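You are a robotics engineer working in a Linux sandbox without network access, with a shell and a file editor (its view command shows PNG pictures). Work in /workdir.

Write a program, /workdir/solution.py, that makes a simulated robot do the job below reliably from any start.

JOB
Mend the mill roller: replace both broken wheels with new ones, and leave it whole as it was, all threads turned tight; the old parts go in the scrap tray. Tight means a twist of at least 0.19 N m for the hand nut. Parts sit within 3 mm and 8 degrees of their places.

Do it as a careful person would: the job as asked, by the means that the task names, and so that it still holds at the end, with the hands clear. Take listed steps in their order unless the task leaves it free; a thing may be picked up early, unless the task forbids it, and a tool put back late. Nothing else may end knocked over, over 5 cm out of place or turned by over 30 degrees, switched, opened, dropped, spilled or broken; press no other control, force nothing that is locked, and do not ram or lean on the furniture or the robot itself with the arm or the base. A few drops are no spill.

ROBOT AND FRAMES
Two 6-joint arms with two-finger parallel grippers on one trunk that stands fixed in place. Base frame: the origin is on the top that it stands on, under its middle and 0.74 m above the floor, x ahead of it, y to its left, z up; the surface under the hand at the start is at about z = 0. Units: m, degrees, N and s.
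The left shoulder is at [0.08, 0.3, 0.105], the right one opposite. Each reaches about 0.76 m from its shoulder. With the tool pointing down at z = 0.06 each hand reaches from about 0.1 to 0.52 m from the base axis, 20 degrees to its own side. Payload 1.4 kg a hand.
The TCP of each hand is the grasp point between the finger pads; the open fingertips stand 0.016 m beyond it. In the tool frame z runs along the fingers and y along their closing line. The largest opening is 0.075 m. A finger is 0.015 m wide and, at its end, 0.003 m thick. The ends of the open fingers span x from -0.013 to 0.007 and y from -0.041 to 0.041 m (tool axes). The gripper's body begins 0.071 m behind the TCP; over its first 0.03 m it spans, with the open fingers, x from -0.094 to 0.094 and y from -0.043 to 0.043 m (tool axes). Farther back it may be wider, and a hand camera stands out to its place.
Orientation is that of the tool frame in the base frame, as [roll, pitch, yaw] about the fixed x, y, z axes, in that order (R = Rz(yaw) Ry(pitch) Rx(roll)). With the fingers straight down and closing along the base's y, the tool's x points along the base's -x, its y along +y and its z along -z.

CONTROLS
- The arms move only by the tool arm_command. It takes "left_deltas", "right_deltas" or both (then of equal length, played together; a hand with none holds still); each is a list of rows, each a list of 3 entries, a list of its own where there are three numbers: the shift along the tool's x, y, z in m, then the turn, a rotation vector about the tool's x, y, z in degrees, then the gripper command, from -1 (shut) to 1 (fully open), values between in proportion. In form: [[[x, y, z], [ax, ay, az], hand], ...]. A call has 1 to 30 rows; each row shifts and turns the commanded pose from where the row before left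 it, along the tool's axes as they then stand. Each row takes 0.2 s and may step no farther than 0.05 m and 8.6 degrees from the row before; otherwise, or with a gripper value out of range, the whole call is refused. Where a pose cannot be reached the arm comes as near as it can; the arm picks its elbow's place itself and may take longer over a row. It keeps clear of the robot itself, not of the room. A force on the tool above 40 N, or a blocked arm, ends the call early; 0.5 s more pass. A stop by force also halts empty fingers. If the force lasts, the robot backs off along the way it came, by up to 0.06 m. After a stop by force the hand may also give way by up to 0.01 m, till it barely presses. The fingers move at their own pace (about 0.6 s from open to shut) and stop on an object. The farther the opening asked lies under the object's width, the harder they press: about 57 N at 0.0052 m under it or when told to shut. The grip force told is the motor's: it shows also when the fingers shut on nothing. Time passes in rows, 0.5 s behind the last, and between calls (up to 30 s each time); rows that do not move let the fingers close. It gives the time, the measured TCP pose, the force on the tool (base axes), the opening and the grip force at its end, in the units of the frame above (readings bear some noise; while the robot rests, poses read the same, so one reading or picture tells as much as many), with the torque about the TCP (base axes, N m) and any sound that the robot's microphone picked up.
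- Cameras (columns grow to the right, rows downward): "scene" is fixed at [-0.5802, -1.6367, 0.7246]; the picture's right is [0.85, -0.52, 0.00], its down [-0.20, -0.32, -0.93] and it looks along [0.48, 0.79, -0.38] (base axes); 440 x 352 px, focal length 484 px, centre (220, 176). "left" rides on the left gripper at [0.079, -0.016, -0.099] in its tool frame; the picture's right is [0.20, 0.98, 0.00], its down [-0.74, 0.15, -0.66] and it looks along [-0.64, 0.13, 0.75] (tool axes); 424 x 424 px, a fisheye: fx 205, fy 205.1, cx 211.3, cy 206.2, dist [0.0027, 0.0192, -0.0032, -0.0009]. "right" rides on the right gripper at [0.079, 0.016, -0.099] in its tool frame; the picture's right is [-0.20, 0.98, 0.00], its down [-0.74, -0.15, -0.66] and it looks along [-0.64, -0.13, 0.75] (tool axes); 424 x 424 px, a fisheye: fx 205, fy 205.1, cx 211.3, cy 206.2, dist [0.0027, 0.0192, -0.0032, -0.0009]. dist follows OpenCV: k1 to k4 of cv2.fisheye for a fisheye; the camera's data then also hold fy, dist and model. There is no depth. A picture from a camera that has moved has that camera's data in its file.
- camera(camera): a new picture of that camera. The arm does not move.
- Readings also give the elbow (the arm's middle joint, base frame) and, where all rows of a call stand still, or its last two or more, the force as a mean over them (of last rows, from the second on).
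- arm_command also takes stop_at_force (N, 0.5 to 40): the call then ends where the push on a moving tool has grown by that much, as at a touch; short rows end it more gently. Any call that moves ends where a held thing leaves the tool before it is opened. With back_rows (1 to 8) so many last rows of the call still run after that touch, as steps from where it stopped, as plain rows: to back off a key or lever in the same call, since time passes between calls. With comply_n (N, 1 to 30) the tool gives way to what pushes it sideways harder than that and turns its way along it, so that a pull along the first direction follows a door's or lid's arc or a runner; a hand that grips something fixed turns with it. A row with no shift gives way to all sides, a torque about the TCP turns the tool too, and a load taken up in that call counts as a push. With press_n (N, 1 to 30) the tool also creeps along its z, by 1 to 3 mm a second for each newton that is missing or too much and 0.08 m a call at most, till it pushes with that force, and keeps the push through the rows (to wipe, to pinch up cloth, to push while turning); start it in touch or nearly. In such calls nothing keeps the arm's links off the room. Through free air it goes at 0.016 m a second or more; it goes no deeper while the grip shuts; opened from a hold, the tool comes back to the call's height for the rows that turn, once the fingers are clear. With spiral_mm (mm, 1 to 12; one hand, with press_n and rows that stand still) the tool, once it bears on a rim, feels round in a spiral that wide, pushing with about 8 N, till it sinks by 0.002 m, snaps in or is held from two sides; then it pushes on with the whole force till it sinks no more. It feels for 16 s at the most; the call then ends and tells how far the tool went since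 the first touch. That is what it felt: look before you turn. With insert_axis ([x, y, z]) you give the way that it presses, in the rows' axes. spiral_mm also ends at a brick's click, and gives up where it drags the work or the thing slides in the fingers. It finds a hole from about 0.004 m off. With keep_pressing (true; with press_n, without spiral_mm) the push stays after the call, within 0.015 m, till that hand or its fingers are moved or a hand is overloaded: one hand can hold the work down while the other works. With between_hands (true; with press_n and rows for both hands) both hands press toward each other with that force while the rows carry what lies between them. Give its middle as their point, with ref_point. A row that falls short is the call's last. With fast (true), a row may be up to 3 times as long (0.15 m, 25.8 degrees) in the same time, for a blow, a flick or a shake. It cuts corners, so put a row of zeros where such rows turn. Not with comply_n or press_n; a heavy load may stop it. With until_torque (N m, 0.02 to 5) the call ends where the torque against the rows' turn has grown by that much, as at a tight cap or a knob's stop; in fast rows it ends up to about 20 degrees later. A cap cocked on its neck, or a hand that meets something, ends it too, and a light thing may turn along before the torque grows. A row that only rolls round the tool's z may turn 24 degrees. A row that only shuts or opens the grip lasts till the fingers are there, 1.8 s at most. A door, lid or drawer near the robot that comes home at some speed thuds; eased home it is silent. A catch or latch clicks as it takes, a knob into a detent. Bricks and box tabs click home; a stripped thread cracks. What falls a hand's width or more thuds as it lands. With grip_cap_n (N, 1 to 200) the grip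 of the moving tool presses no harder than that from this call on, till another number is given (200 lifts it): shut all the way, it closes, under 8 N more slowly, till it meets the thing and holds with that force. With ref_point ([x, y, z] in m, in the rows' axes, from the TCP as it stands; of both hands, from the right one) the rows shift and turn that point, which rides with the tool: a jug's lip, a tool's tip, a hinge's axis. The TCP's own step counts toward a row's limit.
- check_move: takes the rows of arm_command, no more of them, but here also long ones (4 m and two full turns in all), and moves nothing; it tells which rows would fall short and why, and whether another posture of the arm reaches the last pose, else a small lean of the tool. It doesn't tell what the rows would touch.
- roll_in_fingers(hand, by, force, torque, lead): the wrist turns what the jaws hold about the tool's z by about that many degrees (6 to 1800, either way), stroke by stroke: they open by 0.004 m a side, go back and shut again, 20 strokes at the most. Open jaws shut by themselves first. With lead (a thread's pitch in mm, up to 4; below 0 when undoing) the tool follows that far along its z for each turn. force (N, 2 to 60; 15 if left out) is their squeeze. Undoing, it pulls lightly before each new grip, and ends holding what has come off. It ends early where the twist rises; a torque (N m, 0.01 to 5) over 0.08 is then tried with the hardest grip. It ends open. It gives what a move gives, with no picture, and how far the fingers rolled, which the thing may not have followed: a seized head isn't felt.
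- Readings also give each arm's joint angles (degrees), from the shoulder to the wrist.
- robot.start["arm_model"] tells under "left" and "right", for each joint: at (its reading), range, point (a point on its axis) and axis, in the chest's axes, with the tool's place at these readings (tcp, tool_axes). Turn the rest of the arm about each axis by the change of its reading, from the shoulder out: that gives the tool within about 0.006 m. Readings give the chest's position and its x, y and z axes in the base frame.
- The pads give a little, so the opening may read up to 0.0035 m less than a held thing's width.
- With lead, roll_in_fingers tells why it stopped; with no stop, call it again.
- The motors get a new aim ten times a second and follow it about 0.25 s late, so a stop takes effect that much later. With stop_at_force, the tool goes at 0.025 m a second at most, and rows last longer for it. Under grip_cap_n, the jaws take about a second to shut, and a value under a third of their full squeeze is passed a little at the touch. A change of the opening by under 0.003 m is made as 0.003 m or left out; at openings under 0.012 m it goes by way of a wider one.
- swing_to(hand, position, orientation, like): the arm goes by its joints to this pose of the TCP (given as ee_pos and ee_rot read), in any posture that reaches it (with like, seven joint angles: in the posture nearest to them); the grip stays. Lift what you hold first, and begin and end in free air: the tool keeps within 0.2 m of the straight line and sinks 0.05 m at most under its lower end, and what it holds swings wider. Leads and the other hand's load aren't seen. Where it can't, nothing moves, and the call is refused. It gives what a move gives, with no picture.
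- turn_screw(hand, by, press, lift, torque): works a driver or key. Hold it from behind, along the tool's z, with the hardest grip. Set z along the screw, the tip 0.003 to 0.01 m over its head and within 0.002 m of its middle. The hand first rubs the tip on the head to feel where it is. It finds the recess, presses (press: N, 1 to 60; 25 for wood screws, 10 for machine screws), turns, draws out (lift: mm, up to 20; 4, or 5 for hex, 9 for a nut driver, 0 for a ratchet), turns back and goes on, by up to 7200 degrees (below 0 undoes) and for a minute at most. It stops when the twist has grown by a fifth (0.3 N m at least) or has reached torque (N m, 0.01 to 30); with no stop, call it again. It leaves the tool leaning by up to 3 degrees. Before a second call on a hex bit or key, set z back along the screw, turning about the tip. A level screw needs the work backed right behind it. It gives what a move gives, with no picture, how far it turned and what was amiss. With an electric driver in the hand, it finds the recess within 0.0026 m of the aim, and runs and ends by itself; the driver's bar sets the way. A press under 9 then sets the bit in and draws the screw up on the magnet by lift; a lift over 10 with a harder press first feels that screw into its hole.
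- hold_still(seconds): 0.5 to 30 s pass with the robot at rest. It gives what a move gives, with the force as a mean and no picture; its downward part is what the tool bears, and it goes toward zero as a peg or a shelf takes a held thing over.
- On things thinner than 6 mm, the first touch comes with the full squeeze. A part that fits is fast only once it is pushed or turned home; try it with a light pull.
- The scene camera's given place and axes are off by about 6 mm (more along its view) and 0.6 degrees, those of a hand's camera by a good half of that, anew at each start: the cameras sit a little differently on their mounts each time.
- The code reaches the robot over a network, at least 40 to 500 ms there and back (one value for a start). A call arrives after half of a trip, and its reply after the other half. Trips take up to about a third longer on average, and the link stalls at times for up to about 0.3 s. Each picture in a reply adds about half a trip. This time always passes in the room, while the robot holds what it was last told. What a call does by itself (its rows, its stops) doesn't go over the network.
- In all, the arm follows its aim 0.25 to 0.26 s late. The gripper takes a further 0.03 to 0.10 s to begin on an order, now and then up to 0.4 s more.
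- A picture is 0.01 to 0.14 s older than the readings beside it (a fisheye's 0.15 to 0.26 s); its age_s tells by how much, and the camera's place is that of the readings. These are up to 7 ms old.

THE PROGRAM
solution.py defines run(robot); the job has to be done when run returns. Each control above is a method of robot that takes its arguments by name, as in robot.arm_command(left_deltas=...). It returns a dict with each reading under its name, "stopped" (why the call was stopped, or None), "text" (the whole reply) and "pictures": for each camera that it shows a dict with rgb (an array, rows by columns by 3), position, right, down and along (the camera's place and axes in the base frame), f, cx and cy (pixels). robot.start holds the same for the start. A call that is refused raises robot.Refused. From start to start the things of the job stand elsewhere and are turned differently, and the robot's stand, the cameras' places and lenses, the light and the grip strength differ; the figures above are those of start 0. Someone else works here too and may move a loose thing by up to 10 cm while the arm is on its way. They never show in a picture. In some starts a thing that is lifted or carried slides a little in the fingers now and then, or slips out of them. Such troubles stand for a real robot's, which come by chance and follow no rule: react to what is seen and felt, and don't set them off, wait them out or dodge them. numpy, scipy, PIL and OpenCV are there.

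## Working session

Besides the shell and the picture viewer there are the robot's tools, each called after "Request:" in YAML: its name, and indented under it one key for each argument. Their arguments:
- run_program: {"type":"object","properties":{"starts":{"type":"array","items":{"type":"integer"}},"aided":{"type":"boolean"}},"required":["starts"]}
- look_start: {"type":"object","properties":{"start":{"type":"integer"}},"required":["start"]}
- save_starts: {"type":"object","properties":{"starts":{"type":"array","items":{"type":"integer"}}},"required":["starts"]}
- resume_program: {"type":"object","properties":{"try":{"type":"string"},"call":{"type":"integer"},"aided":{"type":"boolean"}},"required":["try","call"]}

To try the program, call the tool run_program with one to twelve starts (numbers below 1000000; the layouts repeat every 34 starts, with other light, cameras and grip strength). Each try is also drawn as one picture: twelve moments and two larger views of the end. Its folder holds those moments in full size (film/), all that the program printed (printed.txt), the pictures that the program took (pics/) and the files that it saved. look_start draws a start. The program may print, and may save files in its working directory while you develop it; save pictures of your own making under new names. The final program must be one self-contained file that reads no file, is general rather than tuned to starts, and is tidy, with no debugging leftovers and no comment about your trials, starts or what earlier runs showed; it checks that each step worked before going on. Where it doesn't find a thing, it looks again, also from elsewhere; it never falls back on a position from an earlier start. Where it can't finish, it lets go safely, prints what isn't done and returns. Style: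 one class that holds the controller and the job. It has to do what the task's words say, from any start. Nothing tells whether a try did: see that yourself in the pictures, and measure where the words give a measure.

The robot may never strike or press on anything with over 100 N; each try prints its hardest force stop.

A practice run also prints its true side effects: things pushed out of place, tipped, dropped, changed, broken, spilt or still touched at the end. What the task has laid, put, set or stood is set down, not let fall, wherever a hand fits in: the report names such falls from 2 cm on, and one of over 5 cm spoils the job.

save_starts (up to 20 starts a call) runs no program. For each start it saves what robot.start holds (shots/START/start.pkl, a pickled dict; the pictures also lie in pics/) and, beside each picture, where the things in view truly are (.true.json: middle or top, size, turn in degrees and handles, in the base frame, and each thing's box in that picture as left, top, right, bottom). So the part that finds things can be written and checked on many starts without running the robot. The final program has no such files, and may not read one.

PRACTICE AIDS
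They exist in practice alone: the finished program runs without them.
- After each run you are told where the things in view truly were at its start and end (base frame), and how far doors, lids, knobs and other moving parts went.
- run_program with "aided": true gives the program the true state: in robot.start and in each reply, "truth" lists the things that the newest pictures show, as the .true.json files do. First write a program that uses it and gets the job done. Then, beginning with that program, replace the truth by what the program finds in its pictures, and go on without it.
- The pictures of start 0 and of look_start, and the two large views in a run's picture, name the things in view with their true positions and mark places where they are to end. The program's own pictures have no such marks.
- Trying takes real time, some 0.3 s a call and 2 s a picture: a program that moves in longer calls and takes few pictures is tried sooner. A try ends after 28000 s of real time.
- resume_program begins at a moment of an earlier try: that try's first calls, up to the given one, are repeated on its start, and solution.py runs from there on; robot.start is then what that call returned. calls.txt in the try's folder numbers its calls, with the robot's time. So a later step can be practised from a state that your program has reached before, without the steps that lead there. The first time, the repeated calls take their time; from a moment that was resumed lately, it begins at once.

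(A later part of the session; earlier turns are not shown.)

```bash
        view = SimpleNamespace(hand=self.hand, q=q, mount=self.arm.mount, gap=float(self.read("finger_gap")),
                               rgb=np.asarray(picture["rgb"], np.uint8), dist=np.array(picture["dist"]),
                               centre=np.array([picture["cx"], picture["cy"]]),
                               focal=np.array([picture["f"], picture["fy"]]))
        view.camera, view.usable = true_camera(view, self.arm.error), open_mask(view, self.arm.error)
        return view

    def look_from(self, pose):
        self.move(pose, rest=2)
        return self.look()

    def note(self, view):
        hiders = [(self.roller[0], 0.034, 0, ROLLER_TOP), (np.zeros(2), 0.055, 0, 0.11), (np.array([-0.03, 0]), 0.05, 0, 0.3),
                  *((FOOT[hand], 0.055, 0, 0.16 if hand == self.hand else 0.3) for hand in HANDS)]
        if self.held:
            foot = compose(self.tool(), self.held.hold)[0]
            hiders.append((foot, self.held.kind.radius + 0.004, foot[2] - 0.003, foot[2] + self.held.kind.height + 0.003))
        note_view(self.chart, view, self.wood, hiders)
        update_distances(self.chart, self.covered(self.flat_blocks()))
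        return view

    def covered(self, blocks):
        return block_distances(self.chart.cells.reshape(-1, 3), blocks).reshape(self.chart.seen.shape) < 0

    def raise_arms(self):
        """Straight up first and with shut fingers: a hand may start close beside something tall."""
        for self.hand in HANDS:
            position = self.tool()[0]
            direction, radius = azimuth(self.hand, position), np.linalg.norm((position - FOOT[self.hand])[:2])
            self.fingers(0.015)
            self.move(*(self.perch(direction, radius, height, least_lean=0) for height in (0.18, 0.24, 0.3)), rest=1)
            self.move(self.perch(direction, 0.18, 0.3))
            self.fingers(FULL_GAP)

    def stow(self):
        self.move(self.perch(azimuth(self.hand, self.tool()[0]), 0.2, 0.32), self.perch(-45 * INWARD[self.hand], 0.28, 0.32))

    def find_roller(self):
        """Looks round with both hands for the hand nut, and calibrates the nearer arm above it."""
        for direction, radius, height in ((30, 0.17, 0.245), (65, 0.14, 0.245), (0, 0.14, 0.245), (100, 0.18, 0.245),
                                          (45, 0.28, 0.26), (-45, 0.2, 0.3)):
            for hand in HANDS[::-1]:
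                self.hand = hand
                view = self.look_from(self.perch(direction * INWARD[hand], radius, height))
                for place, _ in seated_nuts(view, self.arm.error):
                    working, self.hand = sorted(HANDS, key=lambda side: np.linalg.norm(place - FOOT[side]))
                    if np.linalg.norm((place - FOOT[working])[:2]) < 0.42:
                        self.stow()
                        self.hand = working
                        if self.calibrate(place):
                            return
        raise RuntimeError("the roller was not found")

    def calibrate(self, place):
        direction, radius = azimuth(self.hand, place), np.linalg.norm((place - FOOT[self.hand])[:2])
        self.move(self.perch(direction, max(radius, 0.14), 0.245))
        views = [self.look_from(self.perch(direction + aside, max(radius + farther, 0.125), height, roll, lean))
                 for aside, farther, height, roll, lean in (
                     (0, 0, 0.225, 0, 17), (0, 0, 0.225, 45, 19), (0, 0, 0.225, 70, 22), (0, 0.03, 0.225, 0, 15),
                     (0, 0, 0.225, -45, 19), (0, 0, 0.225, -70, 22), (-25, -0.06, 0.225, 0, 27),
                     (0, -0.05, 0.25, 0, 35), (25, -0.06, 0.225, 0, 27))]
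        found = calibration([views[index] for index in (0, 1, 4, 3, 2, 5, 6, 7, 8)])
        if found is None:
            return False
        self.arm.error, self.roller, nut = found
        self.parts = [SimpleNamespace(kind=kind, seat=seat, pose=nut if kind is HAND_NUT else levelled(self.roller, seat))
                      for kind, seat in PILE]
        self.wood, self.chart = wood_colour(views, self.arm.error), new_chart(FOOT[self.hand])
        for view in views:
            view.camera, view.usable = true_camera(view, self.arm.error), open_mask(view, self.arm.error)
            self.note(view)
        return True

    def survey(self, radius=0.16, offset=0):
        """Looks over all of the table within reach, except where there is no room for the hand."""
        directions = [INWARD[self.hand] * (angle + offset) for angle in (-65, -30, 5, 40, 75, 110)]
        present = azimuth(self.hand, self.tool()[0])
        if abs(directions[0] - present) > abs(directions[-1] - present):
            directions.reverse()
        for direction in directions:
            pose = self.perch(direction, radius, 0.235)
            if self.risk(pose, self.blocks()) < 8:
                self.travel(pose)
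                self.note(self.look())
                self.tray = tray_pose(self.chart) or self.tray

    def sightings(self, part):
        """Places in the chart that look like this part and that no other part accounts for."""
        others = [other.pose[0] for other in self.parts
                  if other is not part and other is not self.held and other.kind is part.kind and other.pose is not None]
        return [place for place in patches(self.chart, part.kind, self.covered(self.flat_blocks()))
                if all(np.linalg.norm((place - other)[:2]) > 0.035 for other in others)]

    def find(self, part):
        """Finds roughly where a loose part lies, looking round again from other places if need be."""
        for radius, offset in ((0.16, 0), (0.24, 15), (0.13, -15), (None, None)):
            places = self.sightings(part)
            if places:
                part.pose, part.exact = level_pose(places[0]), False
                return
            if radius:
                self.survey(radius, offset)
        raise RuntimeError(f"a {part.kind.name} was not found")

    def examine(self, view, kind, pose, span, swing, spread=(3, 3, 3, 1, 1, 3)):
        """The exact pose of a part that lies within span and swing of this pose, or None."""
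        shifts = grid(around(span, 1.2 * MM), around(span, 1.2 * MM), [0])
        pose = search_pose(view, view.camera, kind.outline, pose, shifts, around(swing, 3), view.usable)
        fit = fit_pose(view, view.camera, kind.outline, pose, spread, view.usable)
        self.last_fit = fit
        return fit.pose if fit.share > 0.5 and fit.good > 20 else None
EOF
cat > src/g_job.py <<'EOF'

    # ------------------------------------------------------------ taking and putting

    def opening(self, kind):
        return min(kind.width + 0.019, FULL_GAP)

    def grasps(self, part, blocks, lift):
        """The strain of each way (heading, lean) to hold a part where it lies, the easiest first."""
        direction, kind = azimuth(self.hand, part.pose[0]), part.kind
        step = 72 if kind is HAND_NUT else 6
        first = direction + wrap(yaw_of(part.pose) - direction, step)
        ways = itertools.product(first + around(108, step), LEANS)
        return sorted((self.strain(grasp(kind, part.pose, heading, lean), blocks, self.opening(kind), lift)
                       + ((lean - 15) / 8) ** 2, heading, lean) for heading, lean in ways)

    def mountings(self, part, hold):
        """The strain of each tool pose that seats a part which is held like this, the easiest first."""
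        blocks, gap = self.blocks([self.roller, part]), self.opening(part.kind)
        tools = [compose(level_pose(self.roller[0], yaw_of(self.roller) + quarter, part.seat), invert(hold))
                 for quarter in range(0, 360, 15 if part.kind is HAND_NUT else 90)]
        return sorted(((self.strain(tool, blocks, gap, HOVER - part.seat), tool) for tool in tools), key=lambda pair: pair[0])

    def best_grasp(self, part, to_mount):
        """The heading and lean that suit both the part's place and, if it can be, the roller."""
        mounted = self.is_mounted(part)
        blocks = self.blocks([part, self.roller] if mounted else [part])
        best = (math.inf,)
        for strain, heading, lean in self.grasps(part, blocks, HOVER - part.seat if mounted else 0.05):
            if strain >= best[0]:
                break
            if to_mount:
                hold = compose(invert(grasp(part.kind, part.pose, heading, lean)), part.pose)
                strain += min(self.mountings(part, hold)[0][0], REGRASP)
            best = min(best, (strain, heading, lean))
        if best[0] >= 1000:
            raise RuntimeError(f"a {part.kind.name} can't be reached")
        return best[1:]

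    def seize(self, part, pose):
        """Goes down to this grasp from just above it, and shuts the fingers on the part."""
        self.move(pose, stride=0.012, rest=1)
        self.settle(pose)
        gap = self.fingers(0, GRIP_FORCE)
        if abs(gap - part.kind.width) > 0.004:
            self.fingers(self.opening(part.kind))
            self.rise(0.04 if not self.is_mounted(part) else HOVER - part.seat, stride=0.015)
            raise InterruptedError(f"the fingers missed the {part.kind.name}")
        self.held, part.hold = part, compose(invert(self.tool()), part.pose)

    def take_off(self, part):
        """Draws the topmost part off the shaft."""
        pose = grasp(part.kind, part.pose, *self.best_grasp(part, False))
        above = shifted(pose, (HOVER - part.seat) * UP)
        self.fingers(self.opening(part.kind))
        self.travel(above, [self.roller], rest=1)
        self.settle(above, MM)
        self.seize(part, pose)
        self.move(above, stride=0.012, rest=1)

    def approach(self, part, to_mount):
        """Comes to hover close over a loose part and returns the grasp, aimed by the last picture."""
        kind = part.kind
        self.fingers(self.opening(kind))
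        for height in (0.07, 0.03):
            way = self.best_grasp(part, to_mount and part.exact)
            self.travel(shifted(grasp(kind, part.pose, *way), height * UP))
            view = self.note(self.look())
            pose = self.examine(view, kind, part.pose, 0.006, 6) if part.exact else None
            if pose is None and height > 0.05:
                places = [place for place in self.sightings(part) if np.linalg.norm(place - part.pose[0]) < 0.04]
                pose = self.examine(view, kind, level_pose((places or part.pose)[0]), 0.01, kind.period / 2)
            if pose is None:
                part.pose = None
                raise InterruptedError(f"the {kind.name} is not where it was")
            part.pose, part.exact = levelled(pose), True
        return grasp(kind, part.pose, *way)

    def pick(self, part, to_mount):
        if part.pose is None:
            self.find(part)
        self.seize(part, self.approach(part, to_mount))
        self.rise(0.05, stride=0.015)

    def let_go(self, height):
        """Opens the fingers round a part that stands at this height, and returns its pose."""
        part, self.held = self.held, None
        part.pose, part.exact = levelled(compose(self.tool(), part.hold), height), True
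        self.fingers(float(self.read("finger_gap")) + 0.014)

    def easiest_tool(self, place, spare=()):
        """The strain and tool pose of the easiest way to stand the held part at this place."""
        part, blocks = self.held, self.blocks(spare)
        usual = azimuth(self.hand, place) - heading_of(compose(level_pose(place), invert(part.hold)))
        tools = [compose((place, about_z(usual + roll)), invert(part.hold)) for roll in around(90, 15)]
        return min(((self.strain(tool, blocks, self.opening(part.kind), 0.06), tool) for tool in tools),
                   key=lambda pair: pair[0])

    def set_down(self, tool, floor):
        self.move(shifted(tool, 0.009 * UP), stride=0.015, rest=1)
        self.settle(shifted(tool, 0.009 * UP), 2 * MM, 1)
        self.press(4)
        self.let_go(floor)
        self.rise(0.05)

    def is_free(self, place):
        others = [part.pose[0] for part in self.parts if part.pose is not None and part is not self.held]
        return (chart_value(self.chart, self.chart.bare, place) > self.held.kind.radius + 0.018
                and all(np.linalg.norm((place - other)[:2]) > 0.085 for other in others))

    def park(self):
        """Stands the held part on a bare piece of the table."""
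        for _ in range(6):
            home = azimuth(self.hand, self.roller[0])
            places = sorted((((radius - 0.27) / 0.06) ** 2 + ((direction - home) / 50) ** 2, direction, radius)
                            for direction, radius in grid(around(130, 5), np.arange(0.18, 0.46, 0.02)))
            best = (math.inf,)
            for cost, direction, radius in places:
                place = FOOT[self.hand] + about_z(direction) @ [radius, 0, 0]
                if cost < best[0] and self.is_free(place):
                    strain, tool = self.easiest_tool(place)
                    crowding = max(0, 1 - chart_value(self.chart, self.chart.bare, place) / 0.07) * 4
                    best = min(best, (cost + 2 * strain + crowding, place, tool), key=lambda option: option[0])
            if best[0] >= 1000:
                self.survey(0.2, 15)
                continue
            _, place, tool = best
            self.travel(shifted(tool, 0.07 * UP))
            self.note(self.look())
            if self.is_free(place):
                return self.set_down(tool, 0.0)
        raise RuntimeError("there is no room on the table")

    def scrap(self):
        """Lays the held wheel in the empty half of the tray."""
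        for radius, offset in ((0.16, 0), (0.24, 15), (0.13, -15), (0.2, 0)):
            if self.tray is not None:
                halves = [self.tray[0] + side * 0.035 * self.tray[1][:, 0] + TRAY_FLOOR * UP for side in (-1, 1)]
                options = [(*self.easiest_tool(place, [self.tray]), place) for place in halves if self.is_tray_floor(place)]
                if options:
                    _, tool, place = min(options, key=lambda option: option[0])
                    self.travel(shifted(tool, 0.09 * UP))
                    self.note(self.look())
                    if self.is_tray_floor(place):
                        return self.set_down(tool, TRAY_FLOOR)
            self.survey(radius, offset)
        raise RuntimeError("no room in the scrap tray was found")

    def is_tray_floor(self, place):
        points = place + np.concatenate([ring(radius, 16)[0] for radius in (0.012, 0.02, 0.03)])
        return is_red(chart_value(self.chart, self.chart.tint, points)).mean() > 0.8

    def hover_over_shaft(self, part):
        """Holds the part true over the shaft, by its picture; False if it has to be taken anew."""
        for _ in range(3):
            strain, seated = self.mountings(part, part.hold)[0]
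            if strain >= REGRASP:
                return False
            above = shifted(seated, (HOVER - part.seat) * UP)
            self.travel(above, [self.roller], rest=1)
            self.settle(above, MM)
            expected = compose(self.tool(), part.hold)
            pose = self.examine(self.look(), part.kind, expected, 0.005, 9, (2, 2, 1.5, 1, 1, 3))
            if pose is None:
                return False
            part.hold = compose(invert(self.tool()), pose)
            distance, angle = apart(pose, expected)
            if distance < 0.003 and angle < 5:
                return True
        return False

    def height_of(self, part):
        return compose(self.tool(), part.hold)[0][2]

    def slide_on(self, part):
        """Slides the held part down the shaft to its seat; False if it has to be taken anew."""
        for twist in (0, 3, -3):
            if not self.hover_over_shaft(part):
                return False
            seated = swung(self.mountings(part, part.hold)[0][1], self.roller[0], twist)
            self.settle(shifted(seated, (HOVER - 0.004 - part.seat) * UP))
            over_square = shifted(seated, (SHAFT_TOP + 0.004 - part.seat) * UP)
            self.move(over_square, stride=0.008, rest=1)
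            self.settle(over_square, tries=2)
            self.press(6, rows=6)
            if self.height_of(part) > SHAFT_TOP - 0.005:
                self.press(8, rows=4, spiral_mm=3)
            if self.height_of(part) < SHAFT_TOP - 0.005:
                if self.height_of(part) > part.seat + 0.008:
                    self.move(shifted(seated, 0.005 * UP), stride=0.01, rest=1)
                self.press(6)
                if abs(self.height_of(part) - part.seat) < 0.003:
                    self.let_go(part.seat)
                    part.pose = levelled(self.roller, part.seat)
                    self.rise(HOVER - part.seat, stride=0.02)
                    return True
            self.rise(HOVER - self.height_of(part), stride=0.012)
        return False

    # ------------------------------------------------------------ the hand nut

    def nut_range(self, nut):
        """The lean and the headings between which the hand can turn the nut."""
        direction, blocks, best = azimuth(self.hand, self.roller[0]), self.blocks([self.roller, nut]), (-math.inf,)
        seated = levelled(self.roller, NUT_SEAT)
        headings = direction + around(100, 5)
        for lean in LEANS:
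            free = [max(self.risk(shifted(grasp(HAND_NUT, seated, heading, lean), rise * UP), blocks, NUT_OPENING)
                        for rise in (0, 0.012)) < 4 for heading in headings]
            for run in ndimage.find_objects(ndimage.label(free)[0]):
                low, high = headings[run][[0, -1]]
                best = max(best, (min(high - low, 170) - 2 * abs(lean - 15), lean, low, high))
        if best[0] < 40:
            raise RuntimeError("there is no room to turn the hand nut")
        _, lean, low, high = best
        spare = max(0, high - low - 170) / 2
        return lean, low + spare, high - spare

    def grip_nut(self, nut, lean, near):
        """Swings the open fingers round the nut to this heading or so, and shuts them along a lobe."""
        def aim():
            return grasp(HAND_NUT, nut.pose, near + wrap(yaw_of(nut.pose) - near, 72), lean)

        start = heading_of(self.tool())
        swing = wrap(start - near) + near, near + wrap(yaw_of(nut.pose) - near, 72)
        self.move(*(grasp(HAND_NUT, nut.pose, heading, lean)
                    for heading in np.linspace(*swing, 2 + int(abs(swing[1] - swing[0]) / 7))[1:]), rest=2)
        pose = self.examine(self.look(), HAND_NUT, nut.pose, 0.0024, 12, (1, 1, 1.5, 0.5, 0.5, 5))
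        if pose is not None:
            nut.pose = level_pose(self.roller[0], yaw_of(pose), np.clip(pose[0][2], NUT_SEAT, STUD_TOP))
        self.settle(aim(), 0.8 * MM, 2)
        if abs(self.fingers(0, NUT_FORCE) - HAND_NUT.width) > 0.005:
            raise InterruptedError("the fingers missed the hand nut")

    def turn_nut(self, nut, angle, **options):
        """Turns the gripped nut along its thread; tells why it was stopped, if so."""
        start = self.tool()
        poses = [shifted(swung(start, self.roller[0], part), part / 360 * PITCH * UP)
                 for part in np.linspace(0, angle, 2 + int(abs(angle) / 7.2))[1:]]
        stopped = self.send(self.steps(poses) + [STILL] * options.pop("rest", 0), **options)
        turned = angle + wrap(heading_of(self.tool()) - heading_of(start) - angle)
        nut.pose = level_pose(self.roller[0], yaw_of(nut.pose) + turned, nut.pose[0][2] + turned / 360 * PITCH)
        return stopped

    def nut_is_free(self):
        """Pulls lightly at the gripped nut; if the thread holds, the hand comes back."""
        start, pulled = self.tool()[0][2], 0.0
        for pull in (0.005, 0.004):
            if self.send(self.steps([shifted(self.tool(), pull * UP)]) + [STILL] * 2):
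                return False
            pulled += pull
            if self.tool()[0][2] - start < 0.45 * pulled and self.read("force")[2] < -8:
                break
        else:
            if self.tool()[0][2] - start > 0.6 * pulled:
                return True
        self.rise(-pulled)
        return False

    def over_nut(self, nut, lean, heading):
        pose = grasp(HAND_NUT, nut.pose, heading + wrap(yaw_of(nut.pose) - heading, 72), lean)
        self.fingers(NUT_OPENING)
        self.travel(shifted(pose, 0.035 * UP), [self.roller])
        self.settle(shifted(pose, 0.035 * UP), MM)
        self.move(pose, stride=0.012)

    def unscrew(self, nut):
        lean, low, high = self.nut_range(nut)
        self.over_nut(nut, lean, low + 36)
        for _ in range(80):
            self.grip_nut(nut, lean, low + 36)
            self.turn_nut(nut, wrap(high - heading_of(self.tool()) - 90) + 90)
            hold = compose(invert(self.tool()), nut.pose)
            if self.nut_is_free():
                self.held, nut.hold = nut, hold
                return self.rise(0.015)
            self.fingers(NUT_OPENING)
        raise RuntimeError("the hand nut does not come off")

    def start_thread(self, nut):
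        """Sets the held nut on the stud and turns it until the thread holds it."""
        lean, low, high = self.nut_range(nut)
        for _ in range(4):
            if not self.hover_over_shaft(nut):
                return False
            level = compose(level_pose(self.roller[0], 0, STUD_TOP + 0.004), invert(nut.hold))
            ready = swung(level, self.roller[0], high - 10 - heading_of(level))
            self.travel(shifted(ready, 0.008 * UP), [self.roller], rest=1)
            self.move(ready, rest=1)
            self.settle(ready)
            self.press(4)
            nut.pose = level_pose(self.roller[0], yaw_of(compose(self.tool(), nut.hold)), STUD_TOP)
            while wrap(heading_of(self.tool()) - low) > 25:
                self.turn_nut(nut, -min(45, wrap(heading_of(self.tool()) - low)))
                self.press(4, rows=3)
            if not self.nut_is_free():
                self.held = None
                self.fingers(NUT_OPENING)
                return True
            self.rise(HOVER - self.height_of(nut))
        return False

    def tighten(self, nut):
        """Runs the nut down its thread and turns it on until it takes well over the twist asked for."""
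        lean, low, high = self.nut_range(nut)
        for _ in range(80):
            self.grip_nut(nut, lean, high - 36)
            stopped = self.turn_nut(nut, wrap(low - heading_of(self.tool()) + 90) - 90, until_torque=0.2)
            if stopped and nut.pose[0][2] < NUT_SEAT + 0.002:
                self.fingers(0)
                while wrap(heading_of(self.tool()) - low) > 4:
                    self.turn_nut(nut, -3, rest=2)
                    if self.read("ft_torque")[2] > TIGHT:
                        self.fingers(NUT_OPENING)
                        return self.rise(0.045)
            self.fingers(NUT_OPENING)
        raise RuntimeError("the hand nut does not get tight")

    # ------------------------------------------------------------ the job

    def persist(self, step, part):
        """Tries a step until it tells that it is done."""
        for _ in range(8):
            try:
                if step(part):
                    return
            except InterruptedError as trouble:
                print(f"Trying again: {trouble}")
        raise RuntimeError(f"the {part.kind.name} could not be handled")

    def remove(self, part):
        if self.is_mounted(part):
            (self.unscrew if part.kind is HAND_NUT else self.take_off)(part)
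        elif not self.held:
            self.pick(part, False)
        (self.scrap if part.kind is OLD_WHEEL else self.park)()
        return True

    def mount(self, part):
        if not self.is_mounted(part):
            if not self.held:
                self.pick(part, True)
            if not (self.start_thread if part.kind is HAND_NUT else self.slide_on)(part):
                self.park()
                return False
        if part.kind is HAND_NUT:
            self.tighten(part)
        return True

    def mend(self):
        self.raise_arms()
        self.find_roller()
        self.survey()
        pile = list(self.parts)
        rebuilt = [SimpleNamespace(kind=NEW_WHEEL, seat=part.seat, pose=None) if part.kind is OLD_WHEEL else part
                   for part in reversed(pile)]
        for part in rebuilt:
            if part.kind is NEW_WHEEL:
                self.parts.append(part)
                self.find(part)
        for part in pile:
            self.persist(self.remove, part)
        for part in rebuilt:
            self.persist(self.mount, part)
        self.travel(self.perch(azimuth(self.hand, self.roller[0]), 0.18, 0.28))
EOF
python3 - <<'EOF'
s=open('/workdir/src/e_motion.py').read()
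s=s.replace('''job

class RollerRepair:''','''job

LEANS = (10, 15, 20, 25, 30, 35)
HOVER = STUD_TOP + 0.012
REGRASP = 30
GRIP_FORCE = 40
NUT_FORCE = 30
NUT_OPENING = 0.062
TIGHT = 0.5


class RollerRepair:''')
open('/workdir/src/e_motion.py','w').write(s)
EOF
cat > dev/z.py <<'EOF'
import traceback, functools
def instrument():
    C=RollerRepair
    def wrap_(name,after):
        f=getattr(C,name)
        @functools.wraps(f)
        def g(self,*a,**k):
            r=f(self,*a,**k); after(self,r,*a,**k); return r
        setattr(C,name,g)
    def T(s): return '%4d %4.0fs'%(s.robot.n,s.readings.get('time_s',0))
    def P(p): return '(%.1f %.1f %.1f|%.1f t%.1f)'%(*(p[0]/MM),yaw_of(p),tilt_of(p)) if p is not None else None
    def log(*a): print(*a,file=LOG,flush=True)
    def ex(s,r,view,kind,pose,span,swing,*a):
        f=s.last_fit; log(T(s),'examine#%d'%len(EX),kind.name,'exp',P(pose),'got',P(f.pose),'share %.2f good %d'%(f.share,f.good),{k:round(float(v),2) for k,v in f.shares.items()},'' if r is not None else 'REJECT')
        v=SimpleNamespace(**vars(view)); EX.append((v,kind.name,pose,span,swing,f.pose))
    wrap_('examine',ex)
    wrap_('calibrate',lambda s,r,*a:log(T(s),'calibrate',r,s.hand,P(s.roller),s.arm.error.round(1)))
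    wrap_('survey',lambda s,r,*a:log(T(s),'survey tray',P(s.tray)))
    wrap_('find',lambda s,r,p:log(T(s),'find',p.kind.name,P(p.pose)))
    wrap_('best_grasp',lambda s,r,p,m:log(T(s),'grasp',p.kind.name,'roll %.0f lean %d'%(wrap(r[0]-azimuth(s.hand,p.pose[0])),r[1])))
    wrap_('nut_range',lambda s,r,p:log(T(s),'nut range',r[0],np.array(r[1:])-azimuth(s.hand,s.roller[0])))
    wrap_('seize',lambda s,r,p,g:log(T(s),'seize gap %.1f'%(s.read('finger_gap')/MM),'off',(s.tool()[0]-g[0])/MM))
    wrap_('press',lambda s,r,*a,**k:log(T(s),'press',a,k,P(compose(s.tool(),s.held.hold)) if s.held else '',s.read('force')))
    wrap_('turn_nut',lambda s,r,n,a,**k:log(T(s),'turn %.0f'%a,P(n.pose),'T %.2f'%s.read('ft_torque')[2],s.read('force'),(r or '')[28:60]))
    wrap_('nut_is_free',lambda s,r:r and log(T(s),'nut free'))
    f0=C.send
    def send(s,*a,**k):
        r=f0(s,*a,**k)
        if r and 'torque' not in r: log(T(s),'STOP',r[:110],P(s.tool()))
        snd=[l for l in s.readings['text'].split('\n') if 'sound' in l or 'heard' in l]
        if snd: log(T(s),snd)
        return r
    C.send=send
    for n in ('remove','mount'):
        def mk(n):
            f=getattr(C,n)
            def g(s,p):
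                i=[q is p for q in s.parts].index(True); log(T(s),'==',n,p.kind.name,i); save(s,'%s%d_%d'%(n,i,s.robot.n))
                try: return f(s,p)
                except InterruptedError as e: log(T(s),'TROUBLE',e); raise
            setattr(C,n,g)
        mk(n)
KINDS={k.name:k for k in (NEW_WHEEL,OLD_WHEEL,RING,DRIVE_GEAR,HAND_NUT)}
def save(s,name):
    import copy
    d={k:v for k,v in s.__dict__.items() if k not in('robot','last_fit','readings')}
    ps=[SimpleNamespace(**{**vars(p),'kind':p.kind.name}) for p in s.parts]
    d['held']=[p is s.held for p in s.parts].index(True) if s.held else None; d['parts']=ps
    if s.chart is not None: d['chart']=SimpleNamespace(**{k:(v.astype(np.float32) if v.dtype==float else v) for k,v in vars(s.chart).items()})
    import gzip
    pickle.dump((s.robot.n,d),gzip.open(f'ck_{name}.pkz','wb',1))
def revive(robot,path):
    import gzip
    n,d=pickle.load(gzip.open(path,'rb')); job=RollerRepair.__new__(RollerRepair); job.__dict__.update(d)
    for p in job.parts: p.kind=KINDS[p.kind]
    job.held=None if d['held'] is None else job.parts[d['held']]
    job.robot=Logged(robot,n); job.readings=robot.start
    return job
def finish(job):
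    save(job,'end'); pickle.dump(EX,open('ex.pkl','wb'))
    pickle.dump([{k:v for k,v in d.items() if k not in('pictures',)} for d in job.robot.log],open('log.pkl','wb'))
EX=[]; LOG=open('trace.txt','w')
instrument()
EOF
cat > dev/z1.py <<'EOF'
def run(robot):
    job=RollerRepair(Logged(robot))
    try: job.mend(); print('done')
    except Exception: print(traceback.format_exc()[-600:])
    finally: finish(job)
EOF
./mk.sh dev/z.py dev/z1.py && echo ok
```

```text
0 [[0.339, -0.013, 0.01], [0.255, -0.335, 0.01], [0.052, 0.04, 0.01], [0.033, 0.101, 0.01]] (array([ 0.205, -0.5  ]), 90) [[[0.21, -0.59, 0.01]], [], [[0.69, 0.08, 0.01], [0.69, -0.26, 0.01], [0.69, 0.13, 0.01], [0.69, -0.15, 0.01], [0.68, -0.11, 0.01]], []] 1.5
41 [[0.169, 0.203, 0.01], [0.064, -0.082, 0.01]] (array([ 0.06 , -0.516]), 101) [[[0.06, -0.61, 0.01], [0.1, -0.6, 0.01]], [], [[0.57, -0.36, 0.01], [0.57, 0.14, 0.01], [0.57, 0.05, 0.01], [0.57, -0.16, 0.01]], []] 1.3
12 [[0.274, 0.076, 0.01], [0.418, 0.019, 0.01]] (array([ 0.202, -0.446]), 90) [[[0.21, -0.53, 0.01], [0.18, -0.53, 0.01]], [], [[0.72, 0.22, 0.01], [0.12, -0.37, 0.01], [-0.07, 0.26, 0.01]], []] 1.3
25 [[0.27, 0.195, 0.01], [0.193, -0.025, 0.01]] (array([ 0.2  , -0.497]), 90) [[[0.18, -0.58, 0.01], [-0.07, 0.28, 0.01], [0.23, -0.58, 0.01]], [], [[0.68, 0.13, 0.01], [0.69, 0.02, 0.01], [0.68, -0.17, 0.01], [0.69, -0.11, 0.01]], []] 1.3
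32 [[0.137, 0.188, 0.01], [0.013, -0.105, 0.01], [0.428, -0.852, 0.01]] (array([ 0.187, -0.496]), 90) [[[0.17, -0.58, 0.01], [0.22, -0.58, 0.01]], [], [[0.68, 0.16, 0.01], [-0.08, 0.31, 0.01]], []] 1.4
18 [[0.134, -0.206, 0.01], [0.27, -0.037, 0.01]] (array([ 0.165, -0.514]), 101) [[[0.16, -0.61, 0.01]], [], [], []] 1.3
ok
```

```bash
cd /workdir && ls . src dev runs && cat mk.sh && wc -l src/* dev/z.py dev/z1.py dev/harness.py && cat src/e_motion.py
```

```text
.:
__pycache__
dev
mk.sh
pics
runs
shots
solution.py
src
start0
summ.py

dev:
ba0.py
ba1.py
ba2.py
ba3.py
ba4.py
ba5.py
ba6.py
base.py
c1.py
c2.py
c3.py
c4.py
cal0.pkl
cal12.pkl
cal18.pkl
cal25.pkl
cal32.pkl
cal41.pkl
e1.py
e2.py
e3.py
edge.py
feas.py
fing.py
fing2.py
harness.py
k1.py
k2.py
kin.py
lag.py
lib.py
m1.py
mont.py
n1.py
n2.py
n3.py
n4.pkl
n4.py
n5.pkl
n5.py
p1.py
p2.py
p3.py
sh.py
t1.py
vis.py
x1.py
x2.py
x3.py
x4.py
x5.py
x6.py
x7.py
y1.py
z.py
z1.py

runs:
002_start1
004_start0
005_start0
006_start1
006_start17
006_start6
006_start9
007_start1
008_start1
009_start1
010_start1
011_start1
012_start1
013_start1
014_start1
015_start1
016_start1
018_start0
018_start12
018_start17
018_start18
018_start2
018_start25
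018_start32
018_start41

src:
a_geometry.py
b_edges.py
c_models.py
cc_colours.py
cd_calibration.py
d_space.py
e_motion.py
f_seeing.py
g_job.py
#!/bin/bash
cd /workdir; cat src/*.py dev/harness.py "$@" > solution.py; python3 -m py_compile solution.py
  206 src/a_geometry.py
  202 src/b_edges.py
  126 src/c_models.py
   77 src/cc_colours.py
   67 src/cd_calibration.py
  112 src/d_space.py
  198 src/e_motion.py
  117 src/f_seeing.py
  364 src/g_job.py
   63 dev/z.py
    5 dev/z1.py
   51 dev/harness.py
 1588 total


# ---------------------------------------------------------------- the controller and the job

LEANS = (10, 15, 20, 25, 30, 35)
HOVER = STUD_TOP + 0.012
REGRASP = 30
GRIP_FORCE = 40
NUT_FORCE = 30
NUT_OPENING = 0.062
TIGHT = 0.5


class RollerRepair:
    """Does the job with one arm (self.hand), which it drives in true poses.

    A step that went wrong but can be tried again raises InterruptedError, one that can't RuntimeError.
    """

    def __init__(self, robot):
        self.robot = robot
        self.readings = robot.start
        self.arms = {}
        for self.hand in HANDS:
            mount = compose(invert(self.reading()), camera_pose(robot.start["pictures"][self.hand]))
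            self.arms[self.hand] = SimpleNamespace(gap=FULL_GAP, mount=mount, error=0 * ERROR_SPREAD)
        self.roller = self.tray = self.chart = self.wood = self.held = None
        self.parts = []

    # ------------------------------------------------------------ motion

    @property
    def arm(self):
        return self.arms[self.hand]

    def read(self, name):
        return np.array(self.readings[f"{self.hand}_{name}"])

    def reading(self):
        return self.read("ee_pos"), Rotation.from_euler("xyz", self.read("ee_rot"), degrees=True).as_matrix()

    def tool(self):
        """The tool's true pose, as far as the calibration knows it."""
        return true_tool(self.hand, joint_angles(self.hand, self.reading()), self.arm.error)

    def motor_pose(self, pose):
        """What the readings show when the tool truly has this pose."""
        q = motor_angles(self.hand, pose, self.arm.error)
        if q is None:
            raise InterruptedError("a pose is out of reach")
        return arm_chain(self.hand, q)[3]

    def rows(self, steps):
        grip = float(np.clip(2 * self.arm.gap / FULL_GAP - 1, -1, 1))
        return [[list(map(float, shift)), list(map(float, spin)), grip] for shift, spin in steps]

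    def send(self, steps, **options):
        """Plays (shift, turn) steps with the present opening; tells why they were stopped, if so."""
        rows = self.rows(steps)
        for first in range(0, len(rows), 30):
            self.readings = self.robot.arm_command(**{f"{self.hand}_deltas": rows[first:first + 30]}, **options)
            if self.held and self.read("finger_gap") < 0.024:
                self.held.pose, name, self.held = None, self.held.kind.name, None
                raise InterruptedError(f"the {name} slipped out of the fingers")
            if self.readings["stopped"]:
                return self.readings["stopped"]
        return None

    def steps(self, poses, stride=0.03):
        corners = [self.tool(), *poses]
        path = [self.reading()] + [self.motor_pose(pose) for start, goal in zip(corners, poses)
                                   for pose in sweep(self.hand, start, goal, stride)]
        moves = [compose(invert(before), after) for before, after in zip(path, path[1:])]
        return [(shift, turn_vector(spin)) for shift, spin in moves]

    def move(self, *poses, stride=0.03, rest=0):
        """Moves through the poses, then stands still for rest rows."""
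        stopped = self.send(self.steps(poses, stride) + [STILL] * rest)
        if stopped:
            raise InterruptedError(stopped)

    def rise(self, height, **options):
        self.move(shifted(self.tool(), height * UP), **options)

    def settle(self, pose, tolerance=0.5 * MM, tries=3):
        """Takes out what friction and sag leave between the tool and the pose."""
        for _ in range(tries):
            distance, angle = apart(self.tool(), pose)
            if distance < tolerance and angle < tolerance / MM:
                break
            self.move(pose, rest=1)

    def press(self, force, rows=8, **options):
        """Creeps straight down until the tool bears on something with this force."""
        way = compose(invert(self.reading()), self.motor_pose(shifted(self.tool(), -0.02 * UP)))[0]
        self.send([STILL] * rows, press_n=force, insert_axis=(way / np.linalg.norm(way)).tolist(), **options)

    def fingers(self, gap, force=200):
        self.arm.gap = min(gap, FULL_GAP)
        self.send([STILL] * 2, grip_cap_n=force)
        return float(self.read("finger_gap"))

    def perch(self, direction, radius, height, roll=0, least_lean=15):
        """A pose in the air, given round the arm's foot, that leans as little as the wrist allows."""
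        for lean in range(least_lean, 50, 2):
            pose = (FOOT[self.hand] + about_z(direction) @ [radius, 0, height],
                    about_z(direction) @ about_y(-lean) @ about_z(roll) @ POINT_DOWN)
            if joint_margin(motor_angles(self.hand, pose, self.arm.error)) > 4:
                break
        return pose

    # ------------------------------------------------------------ keeping clear

    def flat_blocks(self):
        return POLE + [block(self.roller, 0.003, PLATE[2], PLATE[:2]),
                       *(block(level_pose(FOOT[hand]), 0.012, 0.005, (0.036, 0.1)) for hand in HANDS)]

    def blocks(self, spare=()):
        """The known obstacles, without the parts, roller or tray that are to be touched."""
        def counts(thing):
            return not any(thing is other for other in spare)

        blocks = self.flat_blocks() + [block(level_pose(FOOT[hand]), *((0.05, 0.15) if hand == self.hand else (0.08, 1.0)))
                                       for hand in HANDS]
        if counts(self.roller):
            blocks += [block(self.roller, 0.012, STUD_TOP), block(self.roller, 0.029, PILE[-1][1])]
        if self.tray is not None and counts(self.tray):
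            blocks.append(block(self.tray, 0, TRAY[2], TRAY[:2]))
        return blocks + [block(part.pose, part.kind.radius, part.pose[0][2] + part.kind.height) for part in self.parts
                         if part.pose is not None and part is not self.held and counts(part)
                         and (counts(self.roller) or not self.is_mounted(part))]

    def is_mounted(self, part):
        return (part is not self.held and part.pose is not None
                and np.linalg.norm((part.pose[0] - self.roller[0])[:2]) < 0.005)

    def risk(self, pose, blocks, gap=None):
        """Grows as the arm comes near its joint limits, known obstacles or big unknown things."""
        q = motor_angles(self.hand, pose, self.arm.error)
        margin = joint_margin(q)
        if margin < 1:
            return math.inf
        shoulder, elbow, wrist, _ = arm_chain(self.hand, q)
        finger = FINGER_SPHERES + [0, (self.read("finger_gap") if gap is None else gap) / 2, 0, 0]
        spheres = [[*self.arm.mount[0], CAMERA_RADIUS], *BODY_SPHERES, *finger, *finger * [1, -1, 1, 1]]
        if self.held:
            points = ring(self.held.kind.radius - 0.004, 8)[0] + 0.004 * UP
            spheres += [[*self.held.hold[0] + self.held.hold[1] @ point, 0.004] for point in points]
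        spheres = np.array(spheres)
        links = np.concatenate([np.linspace(shoulder, elbow, 5)[3:], np.linspace(elbow, wrist, 4)[1:]])
        points = np.concatenate([pose[0] + spheres[:, :3] @ pose[1].T, links])
        radii = np.r_[spheres[:, 3], [LINK_RADIUS] * len(links)]
        upper_arm = np.linspace(shoulder, elbow, 14)
        known = min((block_distances(points, blocks) - radii).min(), points[0, 2] - CAMERA_RADIUS,
                    np.linalg.norm(upper_arm - points[0], axis=1).min() - CAMERA_RADIUS - 0.03)
        unknown = (chart_value(self.chart, self.chart.open, points) - radii
                   - np.interp(points[:, 2] - radii / 2, *OVERHANG)).min()
        return (max(0, 8 - margin) ** 2 / 16 + max(0, 2.5 - known / 0.01) ** 2 + 1000 * (known < 0)
                + max(0, 1 - unknown / 0.02) ** 2)

    def travel(self, goal, spare=(), rest=2):
        """Goes to the goal by the quickest of the safe ways over a few poses above both ends."""
        nodes, blocks = [self.tool(), goal], self.blocks(spare)
        for pose in nodes[:2]:
            direction, radius = azimuth(self.hand, pose[0]), np.linalg.norm((pose[0] - FOOT[self.hand])[:2])
            nodes += [shifted(pose, rise * UP) for rise in (0.05, 0.215 - pose[0][2]) if rise > 0.02]
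            nodes += [self.perch(direction, reach, height)
                      for reach in (0.17, 0.3, min(radius, 0.42)) for height in (0.13, 0.235)]
        nodes = nodes[:2] + [pose for pose in nodes[2:] if self.risk(pose, blocks) < 1000]

        def least(a, b):
            distance, angle = apart(nodes[a], nodes[b])
            return max(distance / 0.03, angle / 7.5)

        queue, done = [(0.0, 0.0, True, [0])], set()
        while queue:
            _, cost, checked, path = heapq.heappop(queue)
            if path[-1] in done:
                continue
            if not checked:
                poses = sweep(self.hand, nodes[path[-2]], nodes[path[-1]], 0.02)
                cost += sum(0.67 + self.risk(pose, blocks) for pose in poses) + 0.5
                if cost < math.inf:
                    heapq.heappush(queue, (cost + least(path[-1], 1), cost, True, path))
            elif path[-1] == 1:
                return self.move(*(nodes[index] for index in path[1:]), rest=rest)
            else:
                done.add(path[-1])
                for index in set(range(len(nodes))) - done:
                    heapq.heappush(queue, (cost + least(path[-1], index) + least(index, 1), cost, False, path + [index]))
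        raise InterruptedError("no way leads to a pose")

    def strain(self, pose, blocks, gap, lift):
        """How bad a place to work at this is, with the way up from it."""
        roll = wrap(heading_of(pose) - azimuth(self.hand, pose[0]))
        if abs(roll) > 115:
            return math.inf
        return (roll / 40) ** 2 + sum(self.risk(shifted(pose, rise * UP), blocks, gap) for rise in (0, lift))
```

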